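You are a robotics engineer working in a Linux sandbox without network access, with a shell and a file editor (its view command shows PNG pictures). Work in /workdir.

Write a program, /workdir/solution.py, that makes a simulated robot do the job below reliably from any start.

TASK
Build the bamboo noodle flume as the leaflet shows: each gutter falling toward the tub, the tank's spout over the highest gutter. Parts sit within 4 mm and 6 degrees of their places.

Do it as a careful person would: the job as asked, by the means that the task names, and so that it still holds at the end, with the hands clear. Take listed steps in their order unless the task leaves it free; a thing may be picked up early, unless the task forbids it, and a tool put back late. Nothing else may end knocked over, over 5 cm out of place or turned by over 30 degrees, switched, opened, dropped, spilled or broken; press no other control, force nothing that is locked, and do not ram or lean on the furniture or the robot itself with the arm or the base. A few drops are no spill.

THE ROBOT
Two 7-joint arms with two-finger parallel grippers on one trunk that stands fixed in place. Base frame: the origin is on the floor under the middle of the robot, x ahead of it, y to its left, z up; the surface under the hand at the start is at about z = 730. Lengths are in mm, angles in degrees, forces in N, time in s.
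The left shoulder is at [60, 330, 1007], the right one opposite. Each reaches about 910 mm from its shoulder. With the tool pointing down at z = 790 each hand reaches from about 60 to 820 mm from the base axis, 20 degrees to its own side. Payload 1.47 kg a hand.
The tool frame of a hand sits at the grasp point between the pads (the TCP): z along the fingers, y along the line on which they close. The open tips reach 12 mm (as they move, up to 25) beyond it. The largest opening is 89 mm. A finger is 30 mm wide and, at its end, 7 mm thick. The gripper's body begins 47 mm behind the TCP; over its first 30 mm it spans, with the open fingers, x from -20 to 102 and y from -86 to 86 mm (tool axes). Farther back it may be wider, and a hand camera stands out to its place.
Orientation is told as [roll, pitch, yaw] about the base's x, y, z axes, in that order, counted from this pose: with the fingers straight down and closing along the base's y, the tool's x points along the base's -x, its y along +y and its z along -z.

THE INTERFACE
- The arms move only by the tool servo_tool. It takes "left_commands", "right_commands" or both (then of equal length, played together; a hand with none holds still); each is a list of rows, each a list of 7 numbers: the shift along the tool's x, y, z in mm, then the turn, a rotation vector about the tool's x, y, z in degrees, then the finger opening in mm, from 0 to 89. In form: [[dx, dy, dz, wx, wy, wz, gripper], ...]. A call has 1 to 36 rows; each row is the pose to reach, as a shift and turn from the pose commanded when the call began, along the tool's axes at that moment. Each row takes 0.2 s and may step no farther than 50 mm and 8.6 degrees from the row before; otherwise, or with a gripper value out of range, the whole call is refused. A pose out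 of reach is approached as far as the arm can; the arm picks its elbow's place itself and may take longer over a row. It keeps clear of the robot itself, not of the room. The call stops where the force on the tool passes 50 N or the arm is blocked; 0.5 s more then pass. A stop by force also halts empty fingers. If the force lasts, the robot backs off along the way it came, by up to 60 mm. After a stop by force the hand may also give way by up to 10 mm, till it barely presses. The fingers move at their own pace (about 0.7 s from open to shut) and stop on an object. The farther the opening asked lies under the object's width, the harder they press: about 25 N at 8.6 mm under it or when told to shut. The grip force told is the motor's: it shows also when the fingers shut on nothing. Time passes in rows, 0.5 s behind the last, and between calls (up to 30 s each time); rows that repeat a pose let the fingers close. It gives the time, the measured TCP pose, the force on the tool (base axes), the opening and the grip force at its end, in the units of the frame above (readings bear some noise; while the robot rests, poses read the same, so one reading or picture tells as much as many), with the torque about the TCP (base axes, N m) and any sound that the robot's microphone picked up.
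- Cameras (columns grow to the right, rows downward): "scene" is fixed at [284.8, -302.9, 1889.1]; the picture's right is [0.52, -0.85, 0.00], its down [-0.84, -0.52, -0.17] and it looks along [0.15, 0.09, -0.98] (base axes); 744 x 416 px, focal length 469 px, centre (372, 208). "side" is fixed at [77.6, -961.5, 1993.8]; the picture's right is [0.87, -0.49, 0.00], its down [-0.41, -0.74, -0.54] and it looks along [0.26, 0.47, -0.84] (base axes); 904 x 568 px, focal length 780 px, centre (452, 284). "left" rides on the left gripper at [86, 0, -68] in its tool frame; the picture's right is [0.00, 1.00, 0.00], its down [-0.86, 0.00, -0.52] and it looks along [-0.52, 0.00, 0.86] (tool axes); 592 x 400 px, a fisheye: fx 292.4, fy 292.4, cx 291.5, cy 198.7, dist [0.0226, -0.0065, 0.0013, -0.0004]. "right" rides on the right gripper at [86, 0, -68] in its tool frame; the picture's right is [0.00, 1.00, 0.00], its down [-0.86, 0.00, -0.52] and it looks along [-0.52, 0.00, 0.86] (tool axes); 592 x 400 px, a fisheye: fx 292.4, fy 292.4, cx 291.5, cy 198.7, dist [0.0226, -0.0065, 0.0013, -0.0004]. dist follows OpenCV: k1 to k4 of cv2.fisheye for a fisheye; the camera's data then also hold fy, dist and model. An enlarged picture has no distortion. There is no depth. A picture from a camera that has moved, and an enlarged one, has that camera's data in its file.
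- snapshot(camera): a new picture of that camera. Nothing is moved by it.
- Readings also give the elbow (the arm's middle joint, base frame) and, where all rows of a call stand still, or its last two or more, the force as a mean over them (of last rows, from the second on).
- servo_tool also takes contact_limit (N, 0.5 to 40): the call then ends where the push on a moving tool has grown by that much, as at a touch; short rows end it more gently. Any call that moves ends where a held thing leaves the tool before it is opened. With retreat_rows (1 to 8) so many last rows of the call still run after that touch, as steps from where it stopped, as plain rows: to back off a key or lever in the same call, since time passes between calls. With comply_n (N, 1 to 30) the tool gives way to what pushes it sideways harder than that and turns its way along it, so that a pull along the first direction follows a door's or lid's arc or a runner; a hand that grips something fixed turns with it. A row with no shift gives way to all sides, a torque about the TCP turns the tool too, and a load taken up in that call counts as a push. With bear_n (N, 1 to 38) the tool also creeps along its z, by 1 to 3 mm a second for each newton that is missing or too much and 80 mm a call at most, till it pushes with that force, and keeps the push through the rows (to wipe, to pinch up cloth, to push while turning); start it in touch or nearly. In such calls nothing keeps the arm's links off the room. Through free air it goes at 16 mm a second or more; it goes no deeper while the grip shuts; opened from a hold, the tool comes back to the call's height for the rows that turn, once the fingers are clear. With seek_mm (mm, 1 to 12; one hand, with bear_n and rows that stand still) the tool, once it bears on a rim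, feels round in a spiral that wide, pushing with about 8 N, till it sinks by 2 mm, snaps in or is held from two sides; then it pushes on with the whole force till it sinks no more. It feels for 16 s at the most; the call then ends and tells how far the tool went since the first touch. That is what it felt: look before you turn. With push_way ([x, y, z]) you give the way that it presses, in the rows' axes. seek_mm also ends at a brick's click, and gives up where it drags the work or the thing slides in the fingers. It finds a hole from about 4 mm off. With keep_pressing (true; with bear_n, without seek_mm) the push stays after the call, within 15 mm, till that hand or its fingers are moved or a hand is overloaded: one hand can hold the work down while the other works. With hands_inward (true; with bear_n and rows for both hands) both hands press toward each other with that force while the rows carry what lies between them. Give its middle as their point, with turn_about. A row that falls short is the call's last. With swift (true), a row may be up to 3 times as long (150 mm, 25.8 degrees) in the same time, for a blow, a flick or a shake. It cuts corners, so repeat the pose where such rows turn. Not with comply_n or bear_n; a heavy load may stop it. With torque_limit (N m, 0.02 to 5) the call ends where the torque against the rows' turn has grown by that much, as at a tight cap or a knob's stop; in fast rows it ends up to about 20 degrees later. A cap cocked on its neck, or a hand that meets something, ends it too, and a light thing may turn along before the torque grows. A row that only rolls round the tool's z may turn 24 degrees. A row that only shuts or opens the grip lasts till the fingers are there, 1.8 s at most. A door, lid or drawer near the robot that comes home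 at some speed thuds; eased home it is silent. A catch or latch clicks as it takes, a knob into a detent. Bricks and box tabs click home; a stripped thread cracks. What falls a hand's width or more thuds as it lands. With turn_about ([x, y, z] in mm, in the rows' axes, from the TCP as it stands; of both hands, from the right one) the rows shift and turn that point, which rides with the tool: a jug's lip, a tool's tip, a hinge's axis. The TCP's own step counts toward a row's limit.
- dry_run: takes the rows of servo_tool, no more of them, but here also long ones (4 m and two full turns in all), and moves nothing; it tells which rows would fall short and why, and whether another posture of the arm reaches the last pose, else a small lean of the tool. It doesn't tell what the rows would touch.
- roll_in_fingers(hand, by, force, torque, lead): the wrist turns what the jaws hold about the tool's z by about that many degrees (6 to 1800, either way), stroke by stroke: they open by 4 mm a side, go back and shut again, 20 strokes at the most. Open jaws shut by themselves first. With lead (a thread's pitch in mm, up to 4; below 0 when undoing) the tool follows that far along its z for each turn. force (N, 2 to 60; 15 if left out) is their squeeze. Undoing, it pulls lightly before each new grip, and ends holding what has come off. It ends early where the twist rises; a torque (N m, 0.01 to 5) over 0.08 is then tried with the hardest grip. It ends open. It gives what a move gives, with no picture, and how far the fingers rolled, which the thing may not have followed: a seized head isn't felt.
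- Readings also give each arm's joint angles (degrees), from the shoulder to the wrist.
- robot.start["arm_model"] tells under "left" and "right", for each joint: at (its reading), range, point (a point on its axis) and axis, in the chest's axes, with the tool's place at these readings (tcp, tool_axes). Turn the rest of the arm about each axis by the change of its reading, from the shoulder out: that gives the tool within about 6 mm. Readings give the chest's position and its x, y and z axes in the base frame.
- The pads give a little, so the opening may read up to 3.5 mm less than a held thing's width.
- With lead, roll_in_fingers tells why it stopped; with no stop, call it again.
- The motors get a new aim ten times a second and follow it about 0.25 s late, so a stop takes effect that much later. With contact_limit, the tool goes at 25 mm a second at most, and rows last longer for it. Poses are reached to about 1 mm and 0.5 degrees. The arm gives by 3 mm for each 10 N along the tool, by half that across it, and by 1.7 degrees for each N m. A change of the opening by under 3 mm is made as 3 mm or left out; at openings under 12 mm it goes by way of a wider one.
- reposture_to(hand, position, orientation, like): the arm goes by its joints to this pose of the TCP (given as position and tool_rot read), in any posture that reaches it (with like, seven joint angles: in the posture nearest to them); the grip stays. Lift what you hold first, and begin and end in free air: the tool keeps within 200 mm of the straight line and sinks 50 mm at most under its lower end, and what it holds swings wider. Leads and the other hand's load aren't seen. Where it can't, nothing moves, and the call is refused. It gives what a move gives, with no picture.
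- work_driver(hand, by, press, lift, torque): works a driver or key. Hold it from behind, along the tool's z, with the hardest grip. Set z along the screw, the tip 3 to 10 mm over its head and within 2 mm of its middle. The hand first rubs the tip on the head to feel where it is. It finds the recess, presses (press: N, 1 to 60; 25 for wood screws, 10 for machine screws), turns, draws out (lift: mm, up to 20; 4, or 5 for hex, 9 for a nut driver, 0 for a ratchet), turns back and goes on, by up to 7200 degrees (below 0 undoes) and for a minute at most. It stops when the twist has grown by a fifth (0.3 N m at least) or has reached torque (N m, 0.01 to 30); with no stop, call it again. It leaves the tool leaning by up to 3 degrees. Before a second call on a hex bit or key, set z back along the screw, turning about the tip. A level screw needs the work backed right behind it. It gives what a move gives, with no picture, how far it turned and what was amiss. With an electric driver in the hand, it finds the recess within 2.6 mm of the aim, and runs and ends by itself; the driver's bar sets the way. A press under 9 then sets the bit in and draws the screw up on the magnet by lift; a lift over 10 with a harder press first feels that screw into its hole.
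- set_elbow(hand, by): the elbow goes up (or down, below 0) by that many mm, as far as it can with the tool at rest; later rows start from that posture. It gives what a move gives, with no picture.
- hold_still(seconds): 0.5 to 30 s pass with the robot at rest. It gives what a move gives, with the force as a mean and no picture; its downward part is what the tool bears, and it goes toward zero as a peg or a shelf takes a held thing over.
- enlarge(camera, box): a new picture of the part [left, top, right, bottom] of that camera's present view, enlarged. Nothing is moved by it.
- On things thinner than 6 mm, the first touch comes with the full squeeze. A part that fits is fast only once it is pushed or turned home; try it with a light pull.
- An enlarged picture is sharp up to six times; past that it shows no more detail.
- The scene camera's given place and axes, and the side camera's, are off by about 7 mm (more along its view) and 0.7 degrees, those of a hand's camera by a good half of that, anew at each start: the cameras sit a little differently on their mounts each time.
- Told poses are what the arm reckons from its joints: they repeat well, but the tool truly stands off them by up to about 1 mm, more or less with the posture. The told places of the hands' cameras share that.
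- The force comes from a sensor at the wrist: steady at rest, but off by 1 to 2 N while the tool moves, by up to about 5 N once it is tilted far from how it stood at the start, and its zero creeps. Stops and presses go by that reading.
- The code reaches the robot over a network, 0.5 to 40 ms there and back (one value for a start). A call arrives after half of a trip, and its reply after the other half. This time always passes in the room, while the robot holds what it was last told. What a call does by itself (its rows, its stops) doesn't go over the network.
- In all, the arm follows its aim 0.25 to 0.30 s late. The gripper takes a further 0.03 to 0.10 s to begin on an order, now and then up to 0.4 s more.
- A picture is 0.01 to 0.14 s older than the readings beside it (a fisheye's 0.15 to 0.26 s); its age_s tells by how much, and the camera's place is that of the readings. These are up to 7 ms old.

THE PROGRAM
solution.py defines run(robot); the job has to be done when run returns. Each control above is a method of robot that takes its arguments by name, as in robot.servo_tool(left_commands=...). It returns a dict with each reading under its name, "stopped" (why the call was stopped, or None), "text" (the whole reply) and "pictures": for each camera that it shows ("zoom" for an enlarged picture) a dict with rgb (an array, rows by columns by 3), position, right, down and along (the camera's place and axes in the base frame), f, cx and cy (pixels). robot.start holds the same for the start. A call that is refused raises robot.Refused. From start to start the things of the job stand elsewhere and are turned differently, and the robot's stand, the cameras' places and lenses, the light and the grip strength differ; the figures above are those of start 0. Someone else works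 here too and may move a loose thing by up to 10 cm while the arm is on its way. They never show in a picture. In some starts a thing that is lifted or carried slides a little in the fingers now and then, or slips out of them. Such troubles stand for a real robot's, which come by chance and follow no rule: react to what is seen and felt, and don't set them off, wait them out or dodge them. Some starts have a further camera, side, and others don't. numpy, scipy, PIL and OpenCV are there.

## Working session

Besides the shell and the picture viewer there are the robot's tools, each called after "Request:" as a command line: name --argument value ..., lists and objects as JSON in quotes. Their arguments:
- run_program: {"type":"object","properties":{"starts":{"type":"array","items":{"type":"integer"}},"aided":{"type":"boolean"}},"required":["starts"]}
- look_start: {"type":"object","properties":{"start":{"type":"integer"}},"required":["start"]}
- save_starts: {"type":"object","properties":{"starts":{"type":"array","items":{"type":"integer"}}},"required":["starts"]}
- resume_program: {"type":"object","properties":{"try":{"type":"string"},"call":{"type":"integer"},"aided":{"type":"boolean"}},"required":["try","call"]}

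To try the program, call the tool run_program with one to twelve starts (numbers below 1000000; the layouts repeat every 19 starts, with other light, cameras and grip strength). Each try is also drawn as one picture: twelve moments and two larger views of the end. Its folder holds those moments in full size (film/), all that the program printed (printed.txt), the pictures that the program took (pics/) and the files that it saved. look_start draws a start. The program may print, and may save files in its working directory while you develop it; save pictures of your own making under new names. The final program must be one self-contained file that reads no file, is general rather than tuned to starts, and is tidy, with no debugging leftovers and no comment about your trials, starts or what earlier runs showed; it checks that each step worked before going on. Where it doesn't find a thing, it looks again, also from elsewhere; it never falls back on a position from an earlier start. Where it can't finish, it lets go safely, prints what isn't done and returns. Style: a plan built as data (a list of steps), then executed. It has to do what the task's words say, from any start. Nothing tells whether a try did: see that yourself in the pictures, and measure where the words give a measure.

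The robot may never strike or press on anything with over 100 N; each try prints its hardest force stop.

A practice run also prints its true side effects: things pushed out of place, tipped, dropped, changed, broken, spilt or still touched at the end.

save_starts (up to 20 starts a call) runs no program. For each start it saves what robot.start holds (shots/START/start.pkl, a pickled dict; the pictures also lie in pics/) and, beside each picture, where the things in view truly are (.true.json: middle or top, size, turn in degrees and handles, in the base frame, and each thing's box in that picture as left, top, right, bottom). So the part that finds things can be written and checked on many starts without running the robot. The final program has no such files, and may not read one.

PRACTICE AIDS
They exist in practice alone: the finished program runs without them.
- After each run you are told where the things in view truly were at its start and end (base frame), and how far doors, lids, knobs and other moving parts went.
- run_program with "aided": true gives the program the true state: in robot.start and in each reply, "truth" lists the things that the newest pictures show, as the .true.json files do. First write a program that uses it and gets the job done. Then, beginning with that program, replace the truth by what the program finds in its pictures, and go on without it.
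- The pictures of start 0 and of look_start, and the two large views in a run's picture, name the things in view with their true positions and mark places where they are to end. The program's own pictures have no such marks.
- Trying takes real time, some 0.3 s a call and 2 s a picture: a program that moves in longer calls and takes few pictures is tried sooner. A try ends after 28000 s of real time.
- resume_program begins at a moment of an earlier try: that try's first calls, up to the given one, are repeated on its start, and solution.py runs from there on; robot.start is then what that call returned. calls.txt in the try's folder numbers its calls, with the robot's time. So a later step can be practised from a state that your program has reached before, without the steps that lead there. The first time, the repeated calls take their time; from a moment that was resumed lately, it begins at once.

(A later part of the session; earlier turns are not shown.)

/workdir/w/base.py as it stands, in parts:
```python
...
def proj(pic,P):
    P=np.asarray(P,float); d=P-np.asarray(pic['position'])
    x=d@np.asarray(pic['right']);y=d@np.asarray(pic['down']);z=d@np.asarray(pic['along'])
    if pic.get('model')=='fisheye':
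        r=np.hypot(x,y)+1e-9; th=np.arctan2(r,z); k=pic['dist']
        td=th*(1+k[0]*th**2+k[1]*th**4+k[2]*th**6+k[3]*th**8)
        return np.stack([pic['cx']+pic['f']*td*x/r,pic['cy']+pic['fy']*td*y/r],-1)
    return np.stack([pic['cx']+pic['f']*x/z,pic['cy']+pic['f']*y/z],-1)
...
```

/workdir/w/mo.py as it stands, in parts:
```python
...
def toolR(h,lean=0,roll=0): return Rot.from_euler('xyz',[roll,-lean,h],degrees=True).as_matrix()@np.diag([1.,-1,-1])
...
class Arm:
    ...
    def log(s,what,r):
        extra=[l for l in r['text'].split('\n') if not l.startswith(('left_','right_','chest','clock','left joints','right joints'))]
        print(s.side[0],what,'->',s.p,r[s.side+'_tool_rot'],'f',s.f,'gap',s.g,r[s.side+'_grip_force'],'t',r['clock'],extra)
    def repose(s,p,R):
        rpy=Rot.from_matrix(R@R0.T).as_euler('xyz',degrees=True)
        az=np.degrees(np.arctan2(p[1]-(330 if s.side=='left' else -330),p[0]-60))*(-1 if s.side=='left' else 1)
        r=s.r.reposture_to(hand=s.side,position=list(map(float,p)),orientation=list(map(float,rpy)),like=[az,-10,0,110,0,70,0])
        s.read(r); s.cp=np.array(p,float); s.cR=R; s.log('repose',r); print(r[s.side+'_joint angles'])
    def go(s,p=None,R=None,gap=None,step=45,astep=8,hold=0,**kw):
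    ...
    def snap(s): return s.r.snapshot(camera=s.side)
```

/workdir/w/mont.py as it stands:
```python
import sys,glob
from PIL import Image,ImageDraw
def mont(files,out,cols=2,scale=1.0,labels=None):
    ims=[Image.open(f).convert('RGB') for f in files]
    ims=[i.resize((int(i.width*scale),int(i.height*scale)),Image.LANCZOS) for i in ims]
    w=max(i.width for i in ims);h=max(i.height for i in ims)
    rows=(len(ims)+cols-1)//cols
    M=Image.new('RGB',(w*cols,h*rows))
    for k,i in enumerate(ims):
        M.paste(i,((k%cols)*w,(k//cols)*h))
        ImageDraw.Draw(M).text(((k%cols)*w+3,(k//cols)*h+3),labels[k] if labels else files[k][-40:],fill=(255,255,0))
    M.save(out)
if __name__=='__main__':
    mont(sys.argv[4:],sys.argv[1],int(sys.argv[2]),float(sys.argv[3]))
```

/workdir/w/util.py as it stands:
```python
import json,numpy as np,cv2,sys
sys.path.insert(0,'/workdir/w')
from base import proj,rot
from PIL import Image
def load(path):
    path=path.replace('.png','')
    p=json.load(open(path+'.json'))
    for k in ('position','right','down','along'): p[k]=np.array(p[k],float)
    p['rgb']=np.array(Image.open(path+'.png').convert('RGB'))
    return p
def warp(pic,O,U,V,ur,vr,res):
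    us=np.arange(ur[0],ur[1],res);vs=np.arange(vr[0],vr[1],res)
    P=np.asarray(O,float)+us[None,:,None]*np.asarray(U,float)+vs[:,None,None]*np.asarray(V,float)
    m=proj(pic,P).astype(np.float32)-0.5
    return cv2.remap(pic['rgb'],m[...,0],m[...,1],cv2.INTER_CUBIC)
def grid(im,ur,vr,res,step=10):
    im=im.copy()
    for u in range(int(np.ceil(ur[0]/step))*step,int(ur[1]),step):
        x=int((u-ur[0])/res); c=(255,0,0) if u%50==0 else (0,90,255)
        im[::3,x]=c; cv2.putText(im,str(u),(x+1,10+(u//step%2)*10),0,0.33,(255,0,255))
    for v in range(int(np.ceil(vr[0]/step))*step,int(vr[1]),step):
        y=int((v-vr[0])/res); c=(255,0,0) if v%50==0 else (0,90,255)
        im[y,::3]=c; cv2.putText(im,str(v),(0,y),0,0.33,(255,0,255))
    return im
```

Request:
run_program --starts '[0,2]' --aided true

```text
start 0: the program ran to its end; ended at 58 s after 43 calls; force stops 0; side effects: none; picture: runs/007_start0/film.png
truly, at the start (base frame, mm): flume board middle [537.0, -250.0, 740.0], turned -90.0 degrees; tank post middle [411.0, -68.0, 817.0], turned -90.0 degrees; long post middle [410.0, -348.0, 801.0], turned -90.0 degrees; long post middle [411.0, -180.0, 801.0], turned -90.0 degrees; medium post middle [416.0, -567.0, 778.0], turned 160.0 degrees; medium post middle [675.0, -156.0, 778.0], turned -139.0 degrees; short post middle [411.0, -124.0, 769.0], turned -90.0 degrees; short post middle [410.0, -292.0, 769.0], turned -90.0 degrees; bamboo gutter middle [327.0, -41.0, 752.0], turned -85.0 degrees; bamboo gutter middle [306.0, -246.0, 752.0], turned -94.0 degrees; bamboo gutter middle [321.0, -500.0, 752.0], turned 89.0 degrees; bamboo tank middle [612.0, 177.0, 770.0], turned 35.0 degrees; tank lid middle [433.0, 150.0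, 743.0], turned -123.0 degrees; noodle tub middle [717.0, -570.0, 749.0], turned -180.0 degrees; straining basket middle [572.0, -668.0, 752.0], turned 74.0 degrees; dipping cup middle [322.0, 128.0, 758.0], turned -92.0 degrees
truly, at the end (base frame, mm): flume board middle [537.0, -250.0, 740.0], turned -90.0 degrees; tank post middle [411.0, -68.0, 817.0], turned -90.0 degrees; long post middle [410.0, -348.0, 801.0], turned -90.0 degrees; long post middle [411.0, -180.0, 801.0], turned -90.0 degrees; medium post middle [416.0, -567.0, 778.0], turned 160.0 degrees; medium post middle [675.0, -156.0, 778.0], turned -139.0 degrees; short post middle [411.0, -124.0, 769.0], turned -90.0 degrees; short post middle [410.0, -292.0, 769.0], turned -90.0 degrees; bamboo gutter middle [327.0, -41.0, 752.0], turned -85.0 degrees; bamboo gutter middle [306.0, -246.0, 752.0], turned -94.0 degrees; bamboo gutter middle [321.0, -500.0, 752.0], turned 89.0 degrees; bamboo tank middle [612.0, 177.0, 770.0], turned 35.0 degrees; tank lid middle [433.0, 150.0, 743.0], turned -123.0 degrees; noodle tub middle [717.0, -570.0, 749.0], turned -180.0 degrees; straining basket middle [572.0, -668.0, 752.0], turned 74.0 degrees; dipping cup middle [322.0, 128.0, 758.0], turned -92.0 degrees
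.1 t 1.0 []
r go [ 275.9 -667.5 1080. ] -> [ 275.4 -667.3 1079.2] [-0.1, -0.1, 0.0] f [-0.1  0.  -0.4] gap 89.0 0.0 t 1.9 []
l repose -> [ 330.  450. 1080.] [-0.1, 19.8, -179.8] f [0.1 0.1 0.2] gap 89.0 0.0 t 5.0 []
[-29.9, -51.7, -0.9, 144.5, 9.7, 70.2, -32.3]
r repose -> [ 329.9 -450.4 1080. ] [-0.2, 20.1, 180.0] f [ 0.  -0.2  0.2] gap 89.0 0.0 t 8.6 []
[-31.0, -51.7, -0.6, 144.5, 10.7, 70.3, -33.6]
r go [ 330. -200. 1050.] -> [ 329.5 -199.8 1050.3] [0.2, 29.9, -179.9] f [ 0.1 -0.2  0.1] gap 89.0 0.1 t 10.7 []
r go [ 330. -450. 1050.] -> [ 329.6 -450.  1049.7] [0.1, 29.9, -179.9] f [-0.2  0.   0.1] gap 89.0 0.0 t 12.9 []
r go [ 330. -700. 1050.] -> [ 329.6 -699.6 1049.9] [0.1, 29.9, -179.9] f [0.  0.  0.3] gap 89.0 0.1 t 15.1 []
r go [ 600. -700. 1050.] -> [ 600.3 -699.5 1049.4] [0.1, 29.9, -179.9] f [ 0.3 -0.2  0.2] gap 89.0 0.1 t 17.4 []
r go [ 600. -450. 1050.] -> [ 599.4 -450.2 1049.7] [0.1, 29.9, -180.0] f [-0.1 -0.1  0.1] gap 89.0 0.1 t 19.5 []
r go [ 600. -200. 1050.] -> [ 599.8 -199.9 1050. ] [0.1, 29.9, -179.9] f [-0.1 -0.4  0.3] gap 89.0 0.0 t 21.7 []
r go [ 487. -330.  960.] -> [ 486.5 -329.9  960.1] [0.1, 29.9, -179.9] f [ 0.1 -0.1  0.1] gap 89.0 0.1 t 23.9 []
r go [ 517. -270.  960.] -> [ 516.6 -270.1  960. ] [0.1, -0.1, -100.2] f [ 0.3 -0.3  0.2] gap 89.0 0.0 t 27.2 []
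r go [ 517. -330.  960.] -> [ 516.6 -329.9  959.4] [-0.1, -0.1, 179.9] f [-0.1 -0.1 -0.1] gap 89.0 0.0 t 30.6 []
r go [ 517. -390.  960.] -> [ 516.7 -390.1  960.2] [0.0, 0.0, 100.1] f [ 0.2 -0.1  0.1] gap 89.0 0.0 t 34.0 []
r go [ 300. -600. 1080.] -> [ 299.  -599.8 1079.5] [0.1, 20.1, -179.9] f [-0.1  0.   0.2] gap 89.0 0.0 t 36.7 []
l go [ 330.  300. 1050.] -> [ 329.5  299.7 1049.8] [-0.1, 30.0, 179.9] f [ 0.1 -0.1  0.3] gap 89.0 0.1 t 38.5 []
l go [ 330.   50. 1050.] -> [ 329.7   49.8 1049.7] [-0.1, 30.0, 179.9] f [0.2 0.  0.1] gap 89.0 0.1 t 40.6 []
l go [ 600.   50. 1050.] -> [ 599.7   50.4 1049.8] [0.0, 30.0, 179.9] f [0.  0.1 0.1] gap 89.0 0.0 t 42.8 []
l go [ 600.  300. 1050.] -> [ 599.5  300.4 1049.9] [0.0, 29.9, 179.9] f [0.3 0.  0.2] gap 89.0 0.0 t 45.0 []
l go [457.  10. 960.] -> [456.6   9.7 959.5] [-0.1, 30.0, 179.9] f [0.1 0.1 0.2] gap 89.0 0.0 t 47.7 []
l go [487.  70. 960.] -> [487.   70.1 960.2] [-0.1, -0.1, -100.3] f [0.  0.1 0.1] gap 89.0 0.0 t 51.1 []
l go [487.  10. 960.] -> [486.7   9.8 959.9] [-0.1, 0.1, -180.0] f [0.1 0.2 0.1] gap 89.0 0.0 t 54.5 []
l go [487. -50. 960.] -> [487.5 -49.6 960.4] [0.0, -0.2, 100.1] f [0.  0.3 0.3] gap 89.0 0.2 t 57.8 []

start 2: the program ran to its end; ended at 58 s after 43 calls; force stops 0; side effects: none; picture: runs/007_start2/film.png
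truly, at the start (base frame, mm): flume board middle [637.0, -200.0, 740.0], turned -90.0 degrees; tank post middle [500.0, -32.0, 817.0], turned -90.0 degrees; long post middle [500.0, -312.0, 801.0], turned -90.0 degrees; long post middle [500.0, -144.0, 801.0], turned -90.0 degrees; medium post middle [420.0, -524.0, 778.0], turned 34.0 degrees; medium post middle [371.0, -194.0, 778.0], turned -83.0 degrees; short post middle [368.0, -116.0, 762.0], turned 40.0 degrees; short post middle [366.0, -272.0, 762.0], turned -119.0 degrees; bamboo gutter middle [416.0, 25.0, 752.0], turned 80.0 degrees; bamboo gutter middle [435.0, -197.0, 752.0], turned -89.0 degrees; bamboo gutter middle [425.0, -397.0, 752.0], turned -90.0 degrees; bamboo tank middle [858.0, 161.0, 770.0], turned -70.0 degrees; tank lid middle [496.0, 292.0, 743.0], turned -137.0 degrees; noodle tub middle [787.0, -648.0, 749.0], turned 52.0 degrees; straining basket middle [512.0, -586.0, 752.0], turned 83.0 degrees; dipping cup middle [559.0, 151.0, 758.0], turned -97.0 degrees
truly, at the end (base frame, mm): flume board middle [637.0, -200.0, 740.0], turned -90.0 degrees; tank post middle [500.0, -32.0, 817.0], turned -90.0 degrees; long post middle [500.0, -312.0, 801.0], turned -90.0 degrees; long post middle [500.0, -144.0, 801.0], turned -90.0 degrees; medium post middle [420.0, -524.0, 778.0], turned 34.0 degrees; medium post middle [371.0, -194.0, 778.0], turned -83.0 degrees; short post middle [368.0, -116.0, 762.0], turned 40.0 degrees; short post middle [366.0, -272.0, 762.0], turned -119.0 degrees; bamboo gutter middle [416.0, 25.0, 752.0], turned 80.0 degrees; bamboo gutter middle [435.0, -197.0, 752.0], turned -89.0 degrees; bamboo gutter middle [425.0, -397.0, 752.0], turned -90.0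 degrees; bamboo tank middle [858.0, 161.0, 770.0], turned -70.0 degrees; tank lid middle [496.0, 292.0, 743.0], turned -137.0 degrees; noodle tub middle [787.0, -648.0, 749.0], turned 52.0 degrees; straining basket middle [512.0, -586.0, 752.0], turned 83.0 degrees; dipping cup middle [559.0, 151.0, 758.0], turned -97.0 degrees
   0.3] gap 88.7 0.0 t 1.4 []
r go [ 470.7 -307.5 1080. ] -> [ 470.  -307.3 1079.8] [0.0, -0.1, 0.0] f [ 0.   0.  -0.1] gap 88.7 0.1 t 2.4 []
l repose -> [ 330.3  450.1 1080.5] [0.2, 20.1, -179.9] f [0.4 0.  0. ] gap 88.7 0.0 t 5.2 []
[-29.8, -51.7, -1.3, 144.5, 9.8, 70.1, -32.6]
r repose -> [ 329.8 -450.  1080.4] [-0.2, 19.9, 179.7] f [1.2 0.2 0.8] gap 88.7 0.0 t 8.4 []
[-29.8, -51.6, -1.2, 144.4, 9.8, 70.3, -32.4]
r go [ 330. -200. 1050.] -> [ 329.5 -199.7 1049.8] [-0.2, 30.0, 180.0] f [1.6 0.  0.8] gap 88.7 0.0 t 10.6 []
r go [ 330. -450. 1050.] -> [ 329.5 -450.3 1050.1] [0.0, 30.0, 179.9] f [1.6 0.3 0.9] gap 88.7 0.1 t 12.9 []
r go [ 330. -700. 1050.] -> [ 329.7 -700.3 1049.7] [0.0, 30.0, 180.0] f [2.  0.3 0.7] gap 88.7 0.2 t 15.1 []
r go [ 600. -700. 1050.] -> [ 599.8 -699.9 1050.3] [0.0, 30.0, 180.0] f [1.5 0.3 0.4] gap 88.7 0.1 t 17.3 []
r go [ 600. -450. 1050.] -> [ 600.1 -450.  1050. ] [0.0, 30.1, 180.0] f [1.5 0.4 0.9] gap 88.7 0.0 t 19.6 []
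r go [ 600. -200. 1050.] -> [ 600.  -199.9 1050.2] [0.0, 30.0, 179.9] f [1.7 0.1 0.6] gap 88.7 0.1 t 21.8 []
r go [ 587. -280.  960.] -> [ 586.3 -280.   960.1] [0.0, 30.1, 180.0] f [1.6 0.1 0.8] gap 88.7 0.0 t 23.6 []
r go [ 617. -220.  960.] -> [ 617.2 -220.1  959.4] [0.2, -0.1, -100.1] f [ 0.1 -0.1  0. ] gap 88.7 0.1 t 27.1 []
r go [ 617. -280.  960.] -> [ 616.6 -279.9  960.7] [0.0, -0.1, -179.9] f [ 0.1 -0.3  0.4] gap 88.7 0.1 t 30.5 []
r go [ 617. -340.  960.] -> [ 616.5 -340.   959.6] [-0.1, -0.2, 100.1] f [0.  0.  0.2] gap 88.7 0.0 t 34.0 []
r go [ 300. -600. 1080.] -> [ 299.5 -599.9 1079.7] [-0.2, 20.2, 180.0] f [1.1 0.2 0.6] gap 88.7 0.2 t 36.9 []
l go [ 330.  300. 1050.] -> [ 329.9  300.3 1049.8] [0.1, 29.8, 179.9] f [-0.1  0.2 -0.1] gap 88.7 0.1 t 38.6 []
l go [ 330.   50. 1050.] -> [ 329.6   49.4 1050.4] [-0.2, 30.0, 179.8] f [0.  0.4 0.2] gap 88.7 0.0 t 40.9 []
l go [ 600.   50. 1050.] -> [ 599.8   50.3 1049.8] [0.0, 30.0, -179.9] f [0.8 0.1 0.2] gap 88.7 0.0 t 43.1 []
l go [ 600.  300. 1050.] -> [ 599.6  300.1 1050.1] [0.0, 30.0, -179.9] f [0.1 0.1 0.4] gap 88.7 0.0 t 45.4 []
l go [557.  60. 960.] -> [556.6  60.  959.6] [0.0, 30.0, -179.9] f [0.  0.5 0.5] gap 88.7 0.0 t 47.8 []
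l go [587. 120. 960.] -> [586.8 120.4 960.3] [-0.1, 0.1, -99.8] f [0.5 0.8 0.3] gap 88.7 0.1 t 51.2 []
l go [587.  60. 960.] -> [587.3  59.9 960.2] [-0.2, 0.1, -179.9] f [0.3 0.  0.2] gap 88.7 0.0 t 54.7 []
l go [587.   0. 960.] -> [ 5.868e+02 -1.000e-01  9.599e+02] [0.1, -0.2, 99.9] f [0.7 0.  0.2] gap 88.7 0.1 t 58.1 []
```

```bash
cd /workdir; ls runs runs/007*; cut -c1-200 runs/008*/printed.txt; python3 w/mont.py w/m1.png 3 1 $(ls runs/008*/pics/*.png | grep -v /000 | head -9)
```

```text
runs:
002_start0
003_start0
004_start0
005_start0
006_start0
007_start0
007_start2

runs/007_start0:
calls.txt
film
film.png
pics
printed.txt
solution.py
truth.json

runs/007_start2:
calls.txt
film
film.png
pics
printed.txt
solution.py
truth.jsoncut: 'runs/008*/printed.txt': No such file or directory
ls: cannot access 'runs/008*/pics/*.png': No such file or directory
Traceback (most recent call last):
  File "/workdir/w/mont.py", line 14, in <module>
    mont(sys.argv[4:],sys.argv[1],int(sys.argv[2]),float(sys.argv[3]))
    ~~~~^^^^^^^^^^^^^^^^^^^^^^^^^^^^^^^^^^^^^^^^^^^^^^^^^^^^^^^^^^^^^^
  File "/workdir/w/mont.py", line 6, in mont
    w=max(i.width for i in ims);h=max(i.height for i in ims)
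ValueError: max() iterable argument is empty
```

```bash
cd /workdir; python3 w/mont.py w/m1.png 3 0.9 $(ls runs/007_start2/pics/*.png | grep -v /000 | sed -n '1,8p;12,15p')
```

```text
(no output)
```

View /workdir/w/m1.png

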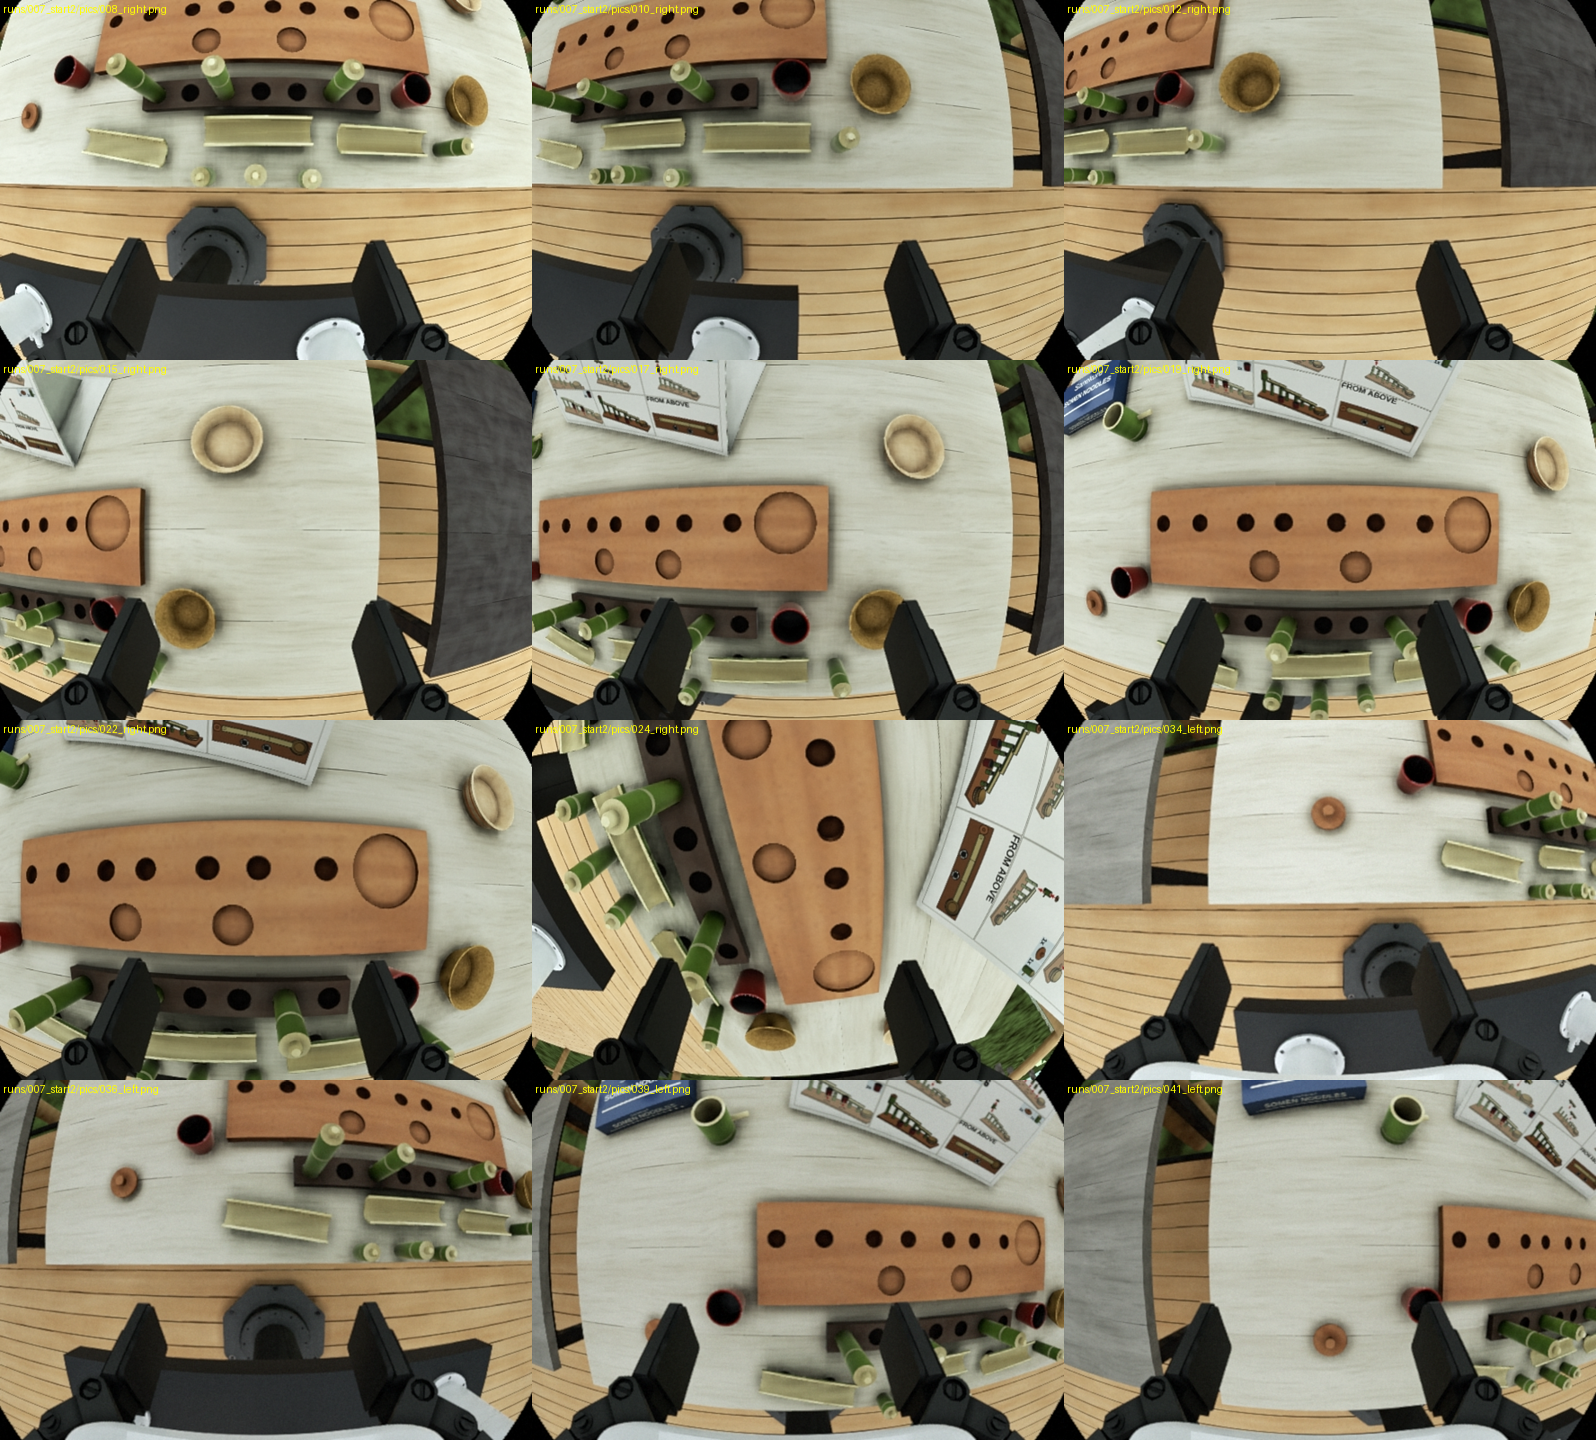

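```bash
cd /workdir; cat > w/cal0.py <<'E'
import sys;sys.path.insert(0,'w')
from util import *
import glob
from scipy.optimize import least_squares
from scipy.ndimage import map_coordinates,gaussian_filter
from scipy.spatial.transform import Rotation as Rot
def cam(p,c):
    q=dict(p);A=np.array([p['right'],p['down'],p['along']]).T
    q['position']=p['position']+A@c[:3]; A=A@Rot.from_rotvec(c[3:],degrees=True).as_matrix()
    q['right'],q['down'],q['along']=A.T; return q
G0=np.array([[-275,28,15],[-205,28,15],[-125,28,15],[-67,28,15],[13,28,15],[70,28,15],[152,28,15],[235,28,52],[-95,-40,26],[42,-40,26]],float)
def pts(G,b,n=32):
    a=np.arange(n)*2*np.pi/n
    P=G[:,None,:2]+G[:,None,2:]*np.stack([np.cos(a),np.sin(a)],-1)
    c,s=np.cos(np.radians(b[2])),np.sin(np.radians(b[2]))
    P=P@np.array([[c,s],[-s,c]])+b[:2]
    return np.concatenate([P,np.full(P.shape[:2]+(1,),b[3])],-1)
if __name__=='__main__':
  for run,b0 in (('007_start0',[537,-250,-90,750]),('007_start2',[637,-200,-90,750])):
    fs=[f for f in sorted(glob.glob(f'runs/{run}/pics/*.png')) if '/000' not in f and 'zoom' not in f]
    P=[load(f) for f in fs]; side=[int('left' in f) for f in fs]
    if run=='007_start0':
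        p=P[5]; im=warp(p,[537,-250,750],[0,-1,0],[-1,0,0],(-320,320),(-170,100),0.4)
        Image.fromarray(grid(im,(-320,320),(-170,100),0.4,20)).save('w/m1.png')
E
python3 w/cal0.py
```

```text
(no output)
```

View /workdir/w/m1.png

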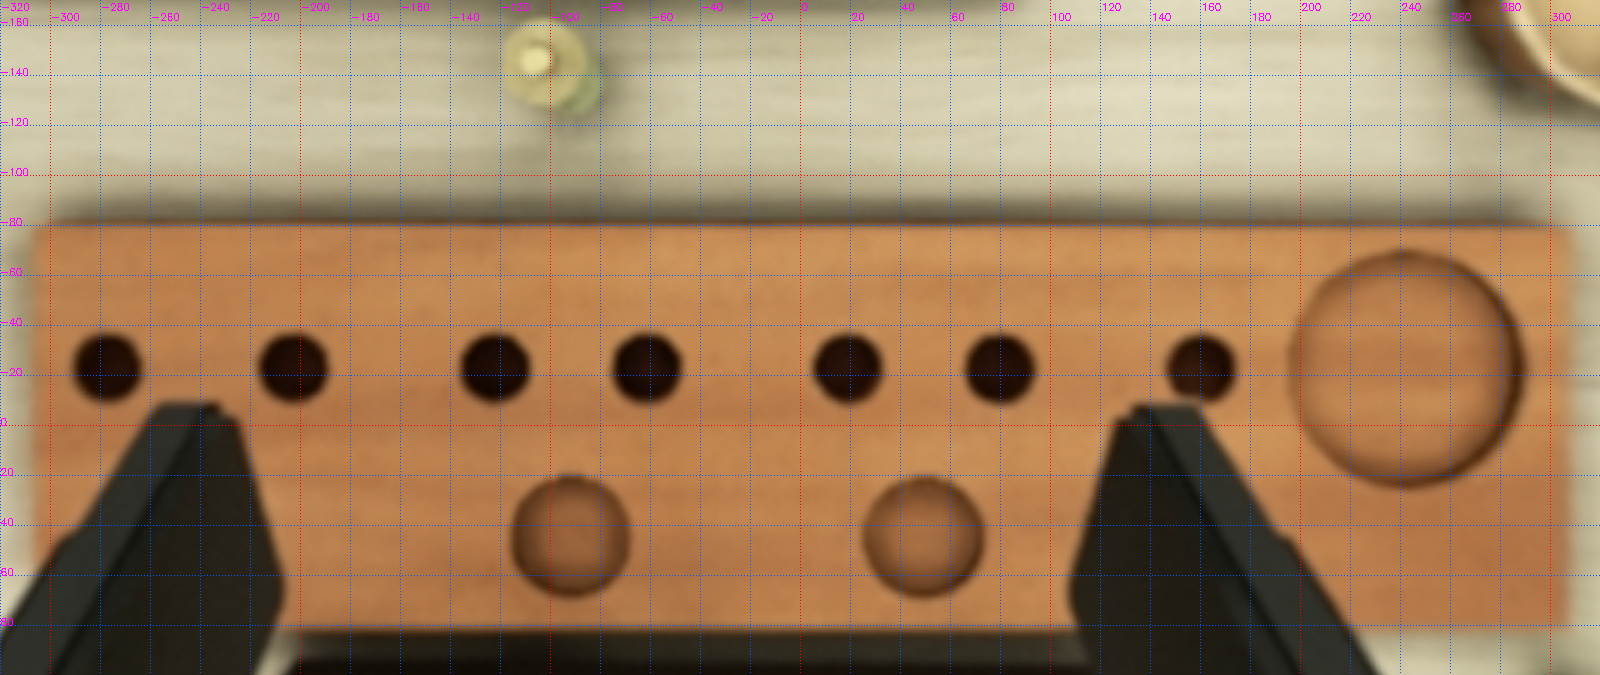

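```bash
cd /workdir; cat > w/cal1.py <<'E'
import sys;sys.path.insert(0,'w')
from cal0 import *
np.set_printoptions(precision=2,suppress=True,linewidth=200)
G0=np.array([[-275,24,14.3],[-201,24,14.3],[-121,24,14.3],[-61,24,14.3],[19,24,14.3],[79,24,14.3],[159,24,14.3],[240,24,47.5],[-91,-44,24],[49,-44,24]],float)
def circle(p,C,r,w,off):
    g=gaussian_filter(p['rgb'][...,0].astype(float),0.6)
    a=np.arange(48)*2*np.pi/48; d=np.stack([np.cos(a),np.sin(a),0*a],-1)
    for it in range(3):
        t=np.arange(-w,w+.01,.2)
        u=proj(p,C+d[:,None]*(r+t)[None,:,None])-off
        H,W=g.shape
        if u.min()<3 or u[...,0].max()>W-4 or u[...,1].max()>H-4: return None
        s=map_coordinates(g,[u[...,1],u[...,0]],order=3)
        ds=np.gradient(s,axis=1); k=ds.argmax(1).clip(1,len(t)-2); i=np.arange(48)
        y0,y1,y2=ds[i,k-1],ds[i,k],ds[i,k+1]; e=t[k]+.2*np.clip(.5*(y0-y2)/(y0-2*y1+y2-1e-9),-1,1)
        A=np.c_[d[:,:2],np.ones(48)]
        x=least_squares(lambda x:A@x-e,[0,0,0],loss='cauchy',f_scale=.3).x
        C=C+[x[0],x[1],0]; res=np.abs(A@x-e); w=3
    if np.percentile(res,90)>0.7 or abs(x[2])>1.5: return None
    return C,r+x[2]
def calib(run,b0,off=.5,free=True,sel=None,verbose=True):
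    fs=[f for f in sorted(glob.glob(f'runs/{run}/pics/*.png')) if '/000' not in f and 'zoom' not in f]
    P=[load(f) for f in fs]; side=[int('left' in f) for f in fs]
    x=np.r_[np.zeros(12),b0,np.zeros(20)]
    def centres(x): 
        G=G0.copy(); G[:,:2]+=x[16:].reshape(-1,2); G[:,2]=0; return pts(G,x[12:16],1)[:,0]
    for it in range(2):
        obs=[]
        for i,p in enumerate(P):
            if sel and i not in sel: continue
            q=cam(p,x[6*side[i]:6*side[i]+6])
            for j,C in enumerate(centres(x)):
                if np.linalg.norm(C-q['position'])>430 or j>=7 and not free: continue
                m=circle(q,C,G0[j,2],8 if it==0 else 3,off)
                if m: obs.append((i,j,proj(q,m[0]),m[1],np.linalg.norm(C-q['position'])))
        def res(x):
            C=centres(x); Q=[cam(p,x[6*s:6*s+6]) for p,s in zip(P,side)]
            return np.r_[np.concatenate([(proj(Q[i],C[j])-u)*d/292*(1 if j<7 else .2) for i,j,u,r,d in obs]),x[16:]*(.1 if free else 100),x[:12]*.02]
        x=least_squares(res,x,loss='soft_l1',f_scale=.4).x
    r=res(x)[:2*len(obs)].reshape(-1,2)
    print(run,len(obs),'rms',r.std(),'\n camR',x[:6],'camL',x[6:12],'board',x[12:16])
    if verbose:
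        print((G0[:,:2]+x[16:].reshape(-1,2)).T)
        print([round(np.mean([o[3] for o in obs if o[1]==j]),2) for j in range(10)])
        for i in range(len(P)):
            k=[n for n,o in enumerate(obs) if o[0]==i]
            if k: print(i,len(k),r[k].mean(0),r[k].std(0),end=' | ')
        print()
    return x
if __name__=='__main__':
  for run,b0 in (('007_start0',[537,-250,-90,750]),('007_start2',[637,-200,-90,750])):
    calib(run,b0)
    calib(run,b0,free=False,sel=[6,7,8,9,14,15,16,17],verbose=False)
E
python3 w/cal1.py 2>&1 | grep -v Warn
```

```text
007_start0 62 rms 0.24826115792452239 
 camR [ 1.26 -1.56  2.74 -0.19 -0.17 -0.14] camL [ 1.53 -1.67 -0.71 -0.15 -0.25 -0.36] board [ 536.66 -249.72  -89.88  750.98]
[[-274.85 -200.61 -120.7   -60.81   19.     79.01  158.77  239.51  -91.03   48.7 ]
 [  23.47   23.67   23.81   24.04   24.01   23.83   23.68   23.53  -43.08  -42.93]]
[np.float64(14.25), np.float64(14.09), np.float64(14.03), np.float64(13.93), np.float64(13.93), np.float64(13.86), np.float64(13.88), np.float64(47.09), np.float64(24.29), np.float64(24.18)]
0 2 [ 0.17 -0.06] [0.   0.01] | 4 3 [-0.09 -0.14] [0.01 0.1 ] | 5 5 [0.   0.11] [0.13 0.11] | 6 9 [-0.31  0.09] [0.16 0.11] | 7 6 [0.02 0.14] [0.09 0.1 ] | 8 9 [ 0.11 -0.08] [0.13 0.17] | 9 6 [ 0.28 -0.19] [0.18 0.23] | 12 2 [-1.16 -0.16] [0.09 0.02] | 14 6 [ 0.02 -0.08] [0.1  0.07] | 15 4 [0.28 0.24] [0.21 0.18] | 16 7 [0.   0.02] [0.05 0.07] | 17 3 [-0.    0.05] [0.11 0.18] | 
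007_start0 36 rms 0.25355153056889057 
 camR [ 1.05 -1.79  2.24 -0.22 -0.11 -0.25] camL [ 0.41 -2.15  0.05 -0.24 -0.05 -0.34] board [ 536.54 -249.69  -89.76  750.98]
007_start2 62 rms 0.17356308846744212 
 camR [ 1.83 -3.95  6.63 -0.19  0.2  -0.31] camL [ 3.16  0.37 -2.4  -0.48 -0.13  0.55] board [ 636.92 -199.92  -90.04  750.1 ]
[[-275.66 -201.52 -121.31  -61.16   19.05   79.34  159.59  240.71  -91.24   49.19]
 [  24.13   23.81   23.7    23.76   23.75   23.87   23.91   24.    -43.48  -43.43]]
[np.float64(14.19), np.float64(14.23), np.float64(14.21), np.float64(14.29), np.float64(14.28), np.float64(14.34), np.float64(14.38), np.float64(47.62), np.float64(24.42), np.float64(24.46)]
4 2 [0.37 0.14] [0.29 0.09] | 5 7 [-0.04  0.09] [0.06 0.12] | 6 9 [ 0.15 -0.16] [0.14 0.11] | 7 6 [0.04 0.03] [0.05 0.04] | 8 9 [-0.32  0.03] [0.19 0.11] | 9 6 [0.03 0.01] [0.06 0.1 ] | 12 3 [0.09 0.14] [0.11 0.04] | 14 6 [-0.06 -0.01] [0.07 0.21] | 15 4 [ 0.03 -0.08] [0.09 0.1 ] | 16 7 [0.04 0.09] [0.06 0.08] | 17 3 [-0.06 -0.19] [0.05 0.02] | 
007_start2 36 rms 0.2958803713666874 
 camR [ 1.75 -2.88  7.39  0.03  0.2  -0.25] camL [ 4.32  0.46 -2.76 -0.47 -0.3   0.53] board [ 636.64 -199.96  -90.09  749.99]
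```

```bash
cd /workdir; cat > w/meas.py <<'E'
import sys;sys.path.insert(0,'w')
from cal0 import *
cR=np.array([1.2,-1.6,2.5,-.2,-.15,-.18]);cL=np.array([1.2,-1.8,-.5,-.18,-.2,-.35])
def L(n,run='005_start0',c=cR): return cam(load(f'runs/{run}/pics/{n:03d}_zoom.png'),c)
def top(p,C,R,res=None):
    res=res or 2*R/420
    return grid(warp(p,C,[0,-1,0],[-1,0,0],(-R,R),(-R,R),res),(-R,R),(-R,R),res)[:420,:420]
def prof(p,C,R,z0):
    # vertical plane through the axis that holds the camera: near/far points of circles can be read on it only edge-on, so use the plane across the view
    d=np.array(C,float)-p['position'];d[2]=0;d/=np.linalg.norm(d);U=np.array([d[1],-d[0],0]);res=2*R/420
    return grid(warp(p,[C[0],C[1],730],U,[0,0,-1],(-R,R),(z0-2*R,z0),res),(-R,R),(z0-2*R,z0),res)[:420,:420]
if __name__=='__main__':
  ims=[top(L(26),[717,-570,767],65),top(L(23),[717,-570,767],65),top(L(23),[717,-570,730],65),prof(L(23),[717,-570,0],65,45),
  top(L(20),[572,-668,773],60),top(L(16),[572,-668,773],60),top(L(16),[572,-668,730],60),prof(L(16),[572,-668,0],60,40),
  top(L(30,c=cL),[433,150,743],35),top(L(33,c=cL),[433,150,757],35),top(L(33,c=cL),[433,150,730],35),prof(L(33,c=cL),[433,150,0],35,25),
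  top(L(36,c=cL),[612,177,810],55),top(L(40,c=cL),[612,177,810],55),top(L(40,c=cL),[612,177,730],55),prof(L(40,c=cL),[612,177,0],60,20)]
  Image.fromarray(np.vstack([np.hstack(ims[i:i+4]) for i in range(0,16,4)])).save('w/m1.png')
E
python3 w/meas.py
```

```text
(no output)
```

View /workdir/w/m1.png

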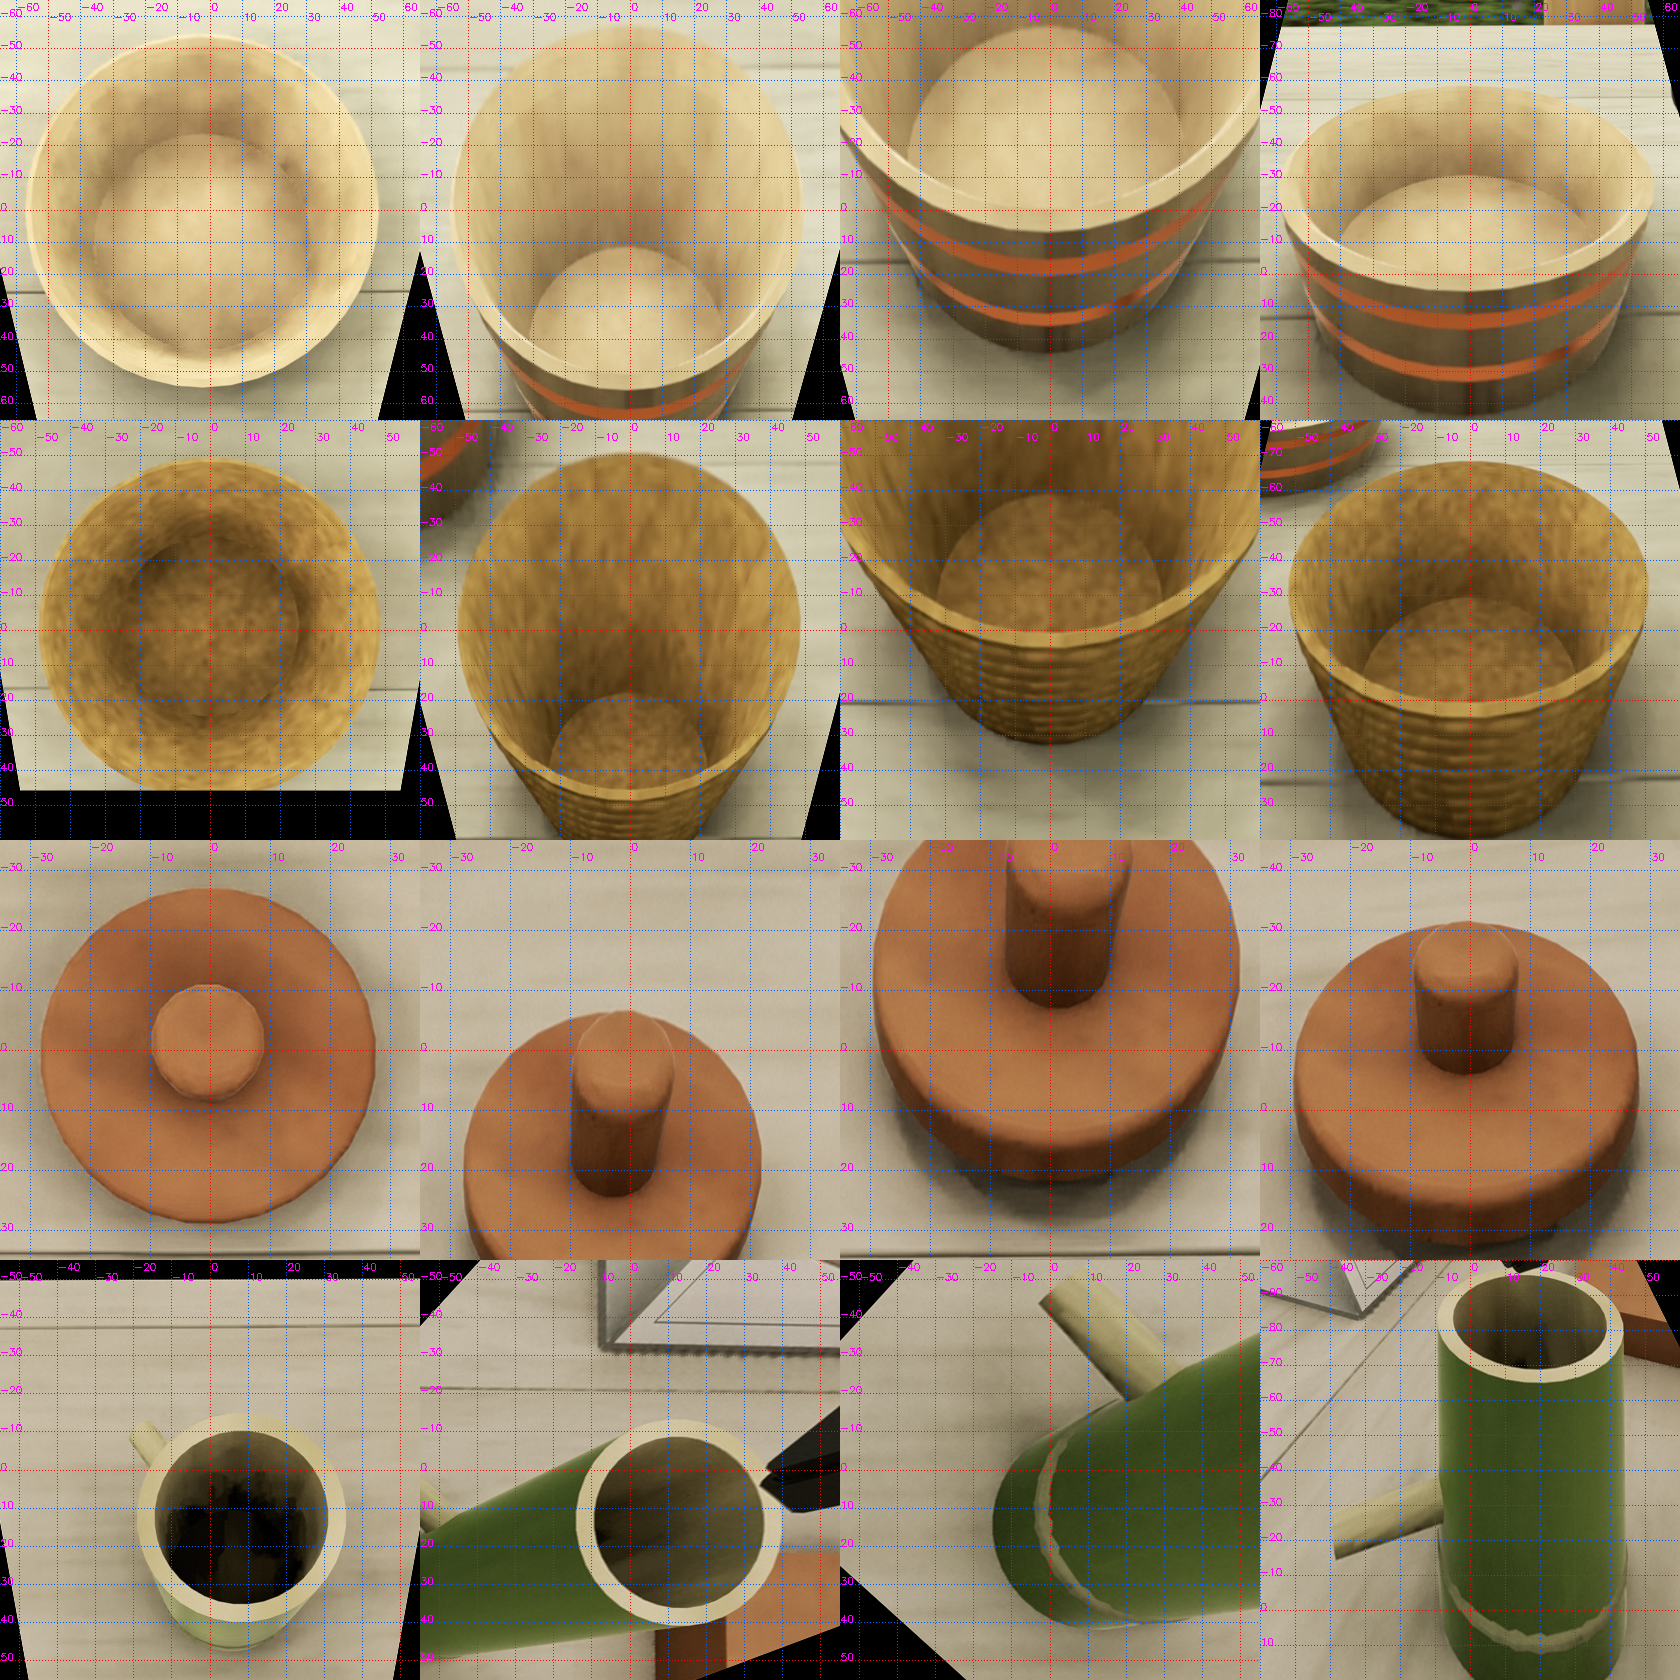

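```bash
cd /workdir; cp w/mo.py solution.py; sed -i "s/^        print(s.side\[0\],what/        print(file=LOG,flush=True,end='');print(s.side[0],what/; s/,extra)$/,extra,file=LOG,flush=True)/; s/; print(r\[s.side+'_joint angles'\])//" w/mo.py; sed -i "2a LOG=open('log.txt','w')" w/mo.py; cp w/mo.py solution.py; cat >> solution.py <<'E'
def say(*a): print(*a,file=LOG,flush=True)
def run(robot):
    R=Arm(robot,'right');L=Arm(robot,'left')
    for A in (L,R): A.go([A.p[0],A.p[1],1080])
    L.repose([330,450,1080],toolR(0,20))
    R.repose([330,-450,1080],toolR(0,20))
    def hole(u,v=23.8): return np.array([536.7+v-u*-0.002,-249.75-u])
    def pick(p,Rm,g0,g1,up=90):
        p=np.array(p,float)
        R.go([p[0],p[1],950],Rm,gap=g0); R.go(p-Rm[:,2]*40);R.go(p,step=20,hold=1); R.go(gap=g1,hold=3); R.go(p+[0,0,up],step=25)
    say('post')
    pick([416,-567,808],toolR(-60),50,0,140)
    R.go([*hole(159),950],toolR(-60))
    for off in (0,1,1.5,2,3):
        h=hole(159)+[0,off]
        R.go([*h,836],hold=2); R.go([*h,808],step=3,contact_limit=8); R.go([*h,836])
    h=hole(19);R.go([*h,860]);R.go([*h,836],hold=2);R.snap();robot.enlarge(camera='right',box=[220,120,370,270]); R.go([*h,808],step=3,contact_limit=8);R.go(gap=45,hold=2);R.go([*h,950])
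    for p,u in (((410,-292),159),((411,-124),79)):
        say('short')
        pick([*p,785],toolR(0 if u==159 else -90,0),40,0,150) if u==159 else None
        if u==159:
            h=hole(u);R.go([*h,935],toolR(-90));R.go([*h,806],hold=2); R.go([*h,778],step=3,contact_limit=8);R.go(gap=45,hold=2);R.go([*h,950])
    say('tub')
    c=np.array([717,-570]);Rm=toolR(90,0,15.6)
    say(Rm)
    pick([c[0]-53,c[1],771],Rm,26,0,120)
    R.snap()
    h=hole(240);R.go([h[0]-53,h[1],890]);R.go([h[0]-53,h[1],800],hold=2);R.snap();R.go([h[0]-53,h[1],775],step=3,contact_limit=5);R.go(gap=16,hold=2);R.go(R.cp-Rm[:,2]*40);R.go(R.cp+[0,0,100])
    say('basket')
    c=np.array([572,-668]);Rm=toolR(90,0,19.8)
    pick([c[0]-51.5,c[1],786],Rm,26,0,120)
    R.go([h[0]-51.5,h[1],900]);R.go([h[0]-51.5,h[1],840],hold=2);R.snap();R.go([h[0]-51.5,h[1],795],step=3,contact_limit=5);R.go(gap=14,hold=2);R.go(R.cp-Rm[:,2]*40);R.go(R.cp+[0,0,100]);R.snap()
E
```

```text
(no output)
```

Request:
run_program --starts '[0]' --aided true

```text
start 0: the program crashed; ended at 81 s after 52 calls; force stops 0; side effects: none; picture: runs/008_start0/film.png
truly, at the start (base frame, mm): flume board middle [537.0, -250.0, 740.0], turned -90.0 degrees; tank post middle [411.0, -68.0, 817.0], turned -90.0 degrees; long post middle [410.0, -348.0, 801.0], turned -90.0 degrees; long post middle [411.0, -180.0, 801.0], turned -90.0 degrees; medium post middle [416.0, -567.0, 778.0], turned 160.0 degrees; medium post middle [675.0, -156.0, 778.0], turned -139.0 degrees; short post middle [411.0, -124.0, 769.0], turned -90.0 degrees; short post middle [410.0, -292.0, 769.0], turned -90.0 degrees; bamboo gutter middle [327.0, -41.0, 752.0], turned -85.0 degrees; bamboo gutter middle [306.0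, -246.0, 752.0], turned -94.0 degrees; bamboo gutter middle [321.0, -500.0, 752.0], turned 89.0 degrees; bamboo tank middle [612.0, 177.0, 770.0], turned 35.0 degrees; tank lid middle [433.0, 150.0, 743.0], turned -123.0 degrees; noodle tub middle [717.0, -570.0, 749.0], turned -180.0 degrees; straining basket middle [572.0, -668.0, 752.0], turned 74.0 degrees; dipping cup middle [322.0, 128.0, 758.0], turned -92.0 degrees
truly, at the end (base frame, mm): flume board middle [537.0, -250.0, 740.0], turned -90.0 degrees; tank post middle [411.0, -68.0, 817.0], turned -90.0 degrees; long post middle [409.0, -367.0, 802.0], turned -89.0 degrees; long post middle [411.0, -180.0, 801.0], turned -90.0 degrees; medium post middle [559.0, -268.0, 785.0], turned 160.0 degrees; medium post middle [675.0, -156.0, 778.0], turned -139.0 degrees; short post middle [411.0, -124.0, 769.0], turned -90.0 degrees; short post middle [560.0, -413.0, 771.0], turned -176.0 degrees; bamboo gutter middle [327.0, -41.0, 752.0], turned -85.0 degrees; bamboo gutter middle [306.0, -246.0, 752.0], turned -94.0 degrees; bamboo gutter middle [321.0, -500.0, 752.0], turned 89.0 degrees; bamboo tank middle [612.0, 177.0, 770.0], turned 35.0 degrees; tank lid middle [433.0, 150.0, 743.0], turned -123.0 degrees; noodle tub middle [758.0, -563.0, 749.0], turned 151.0 degrees; straining basket middle [572.0, -668.0, 752.0], turned 74.0 degrees; dipping cup middle [322.0, 128.0, 758.0], turned -92.0 degrees
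Traceback (most recent call last):
  File "solution.py", line 63, in run
    h=hole(240);R.go([h[0]-53,h[1],890]);R.go([h[0]-53,h[1],800],hold=2);R.snap();R.go([h[0]-53,h[1],775],step=3,contact_limit=5);R.go(gap=16,hold=2);R.go(R.cp-Rm[:,2]*40);R.go(R.cp+[0,0,100])
                                                                                  ~~~~^^^^^^^^^^^^^^^^^^^^^^^^^^^^^^^^^^^^^^^^^^^
  File "solution.py", line 29, in go
    r=s.r.servo_tool(**{s.side+'_commands':rows},**kw)
Refused: the rows must be a list of 1 to 36 entries
```

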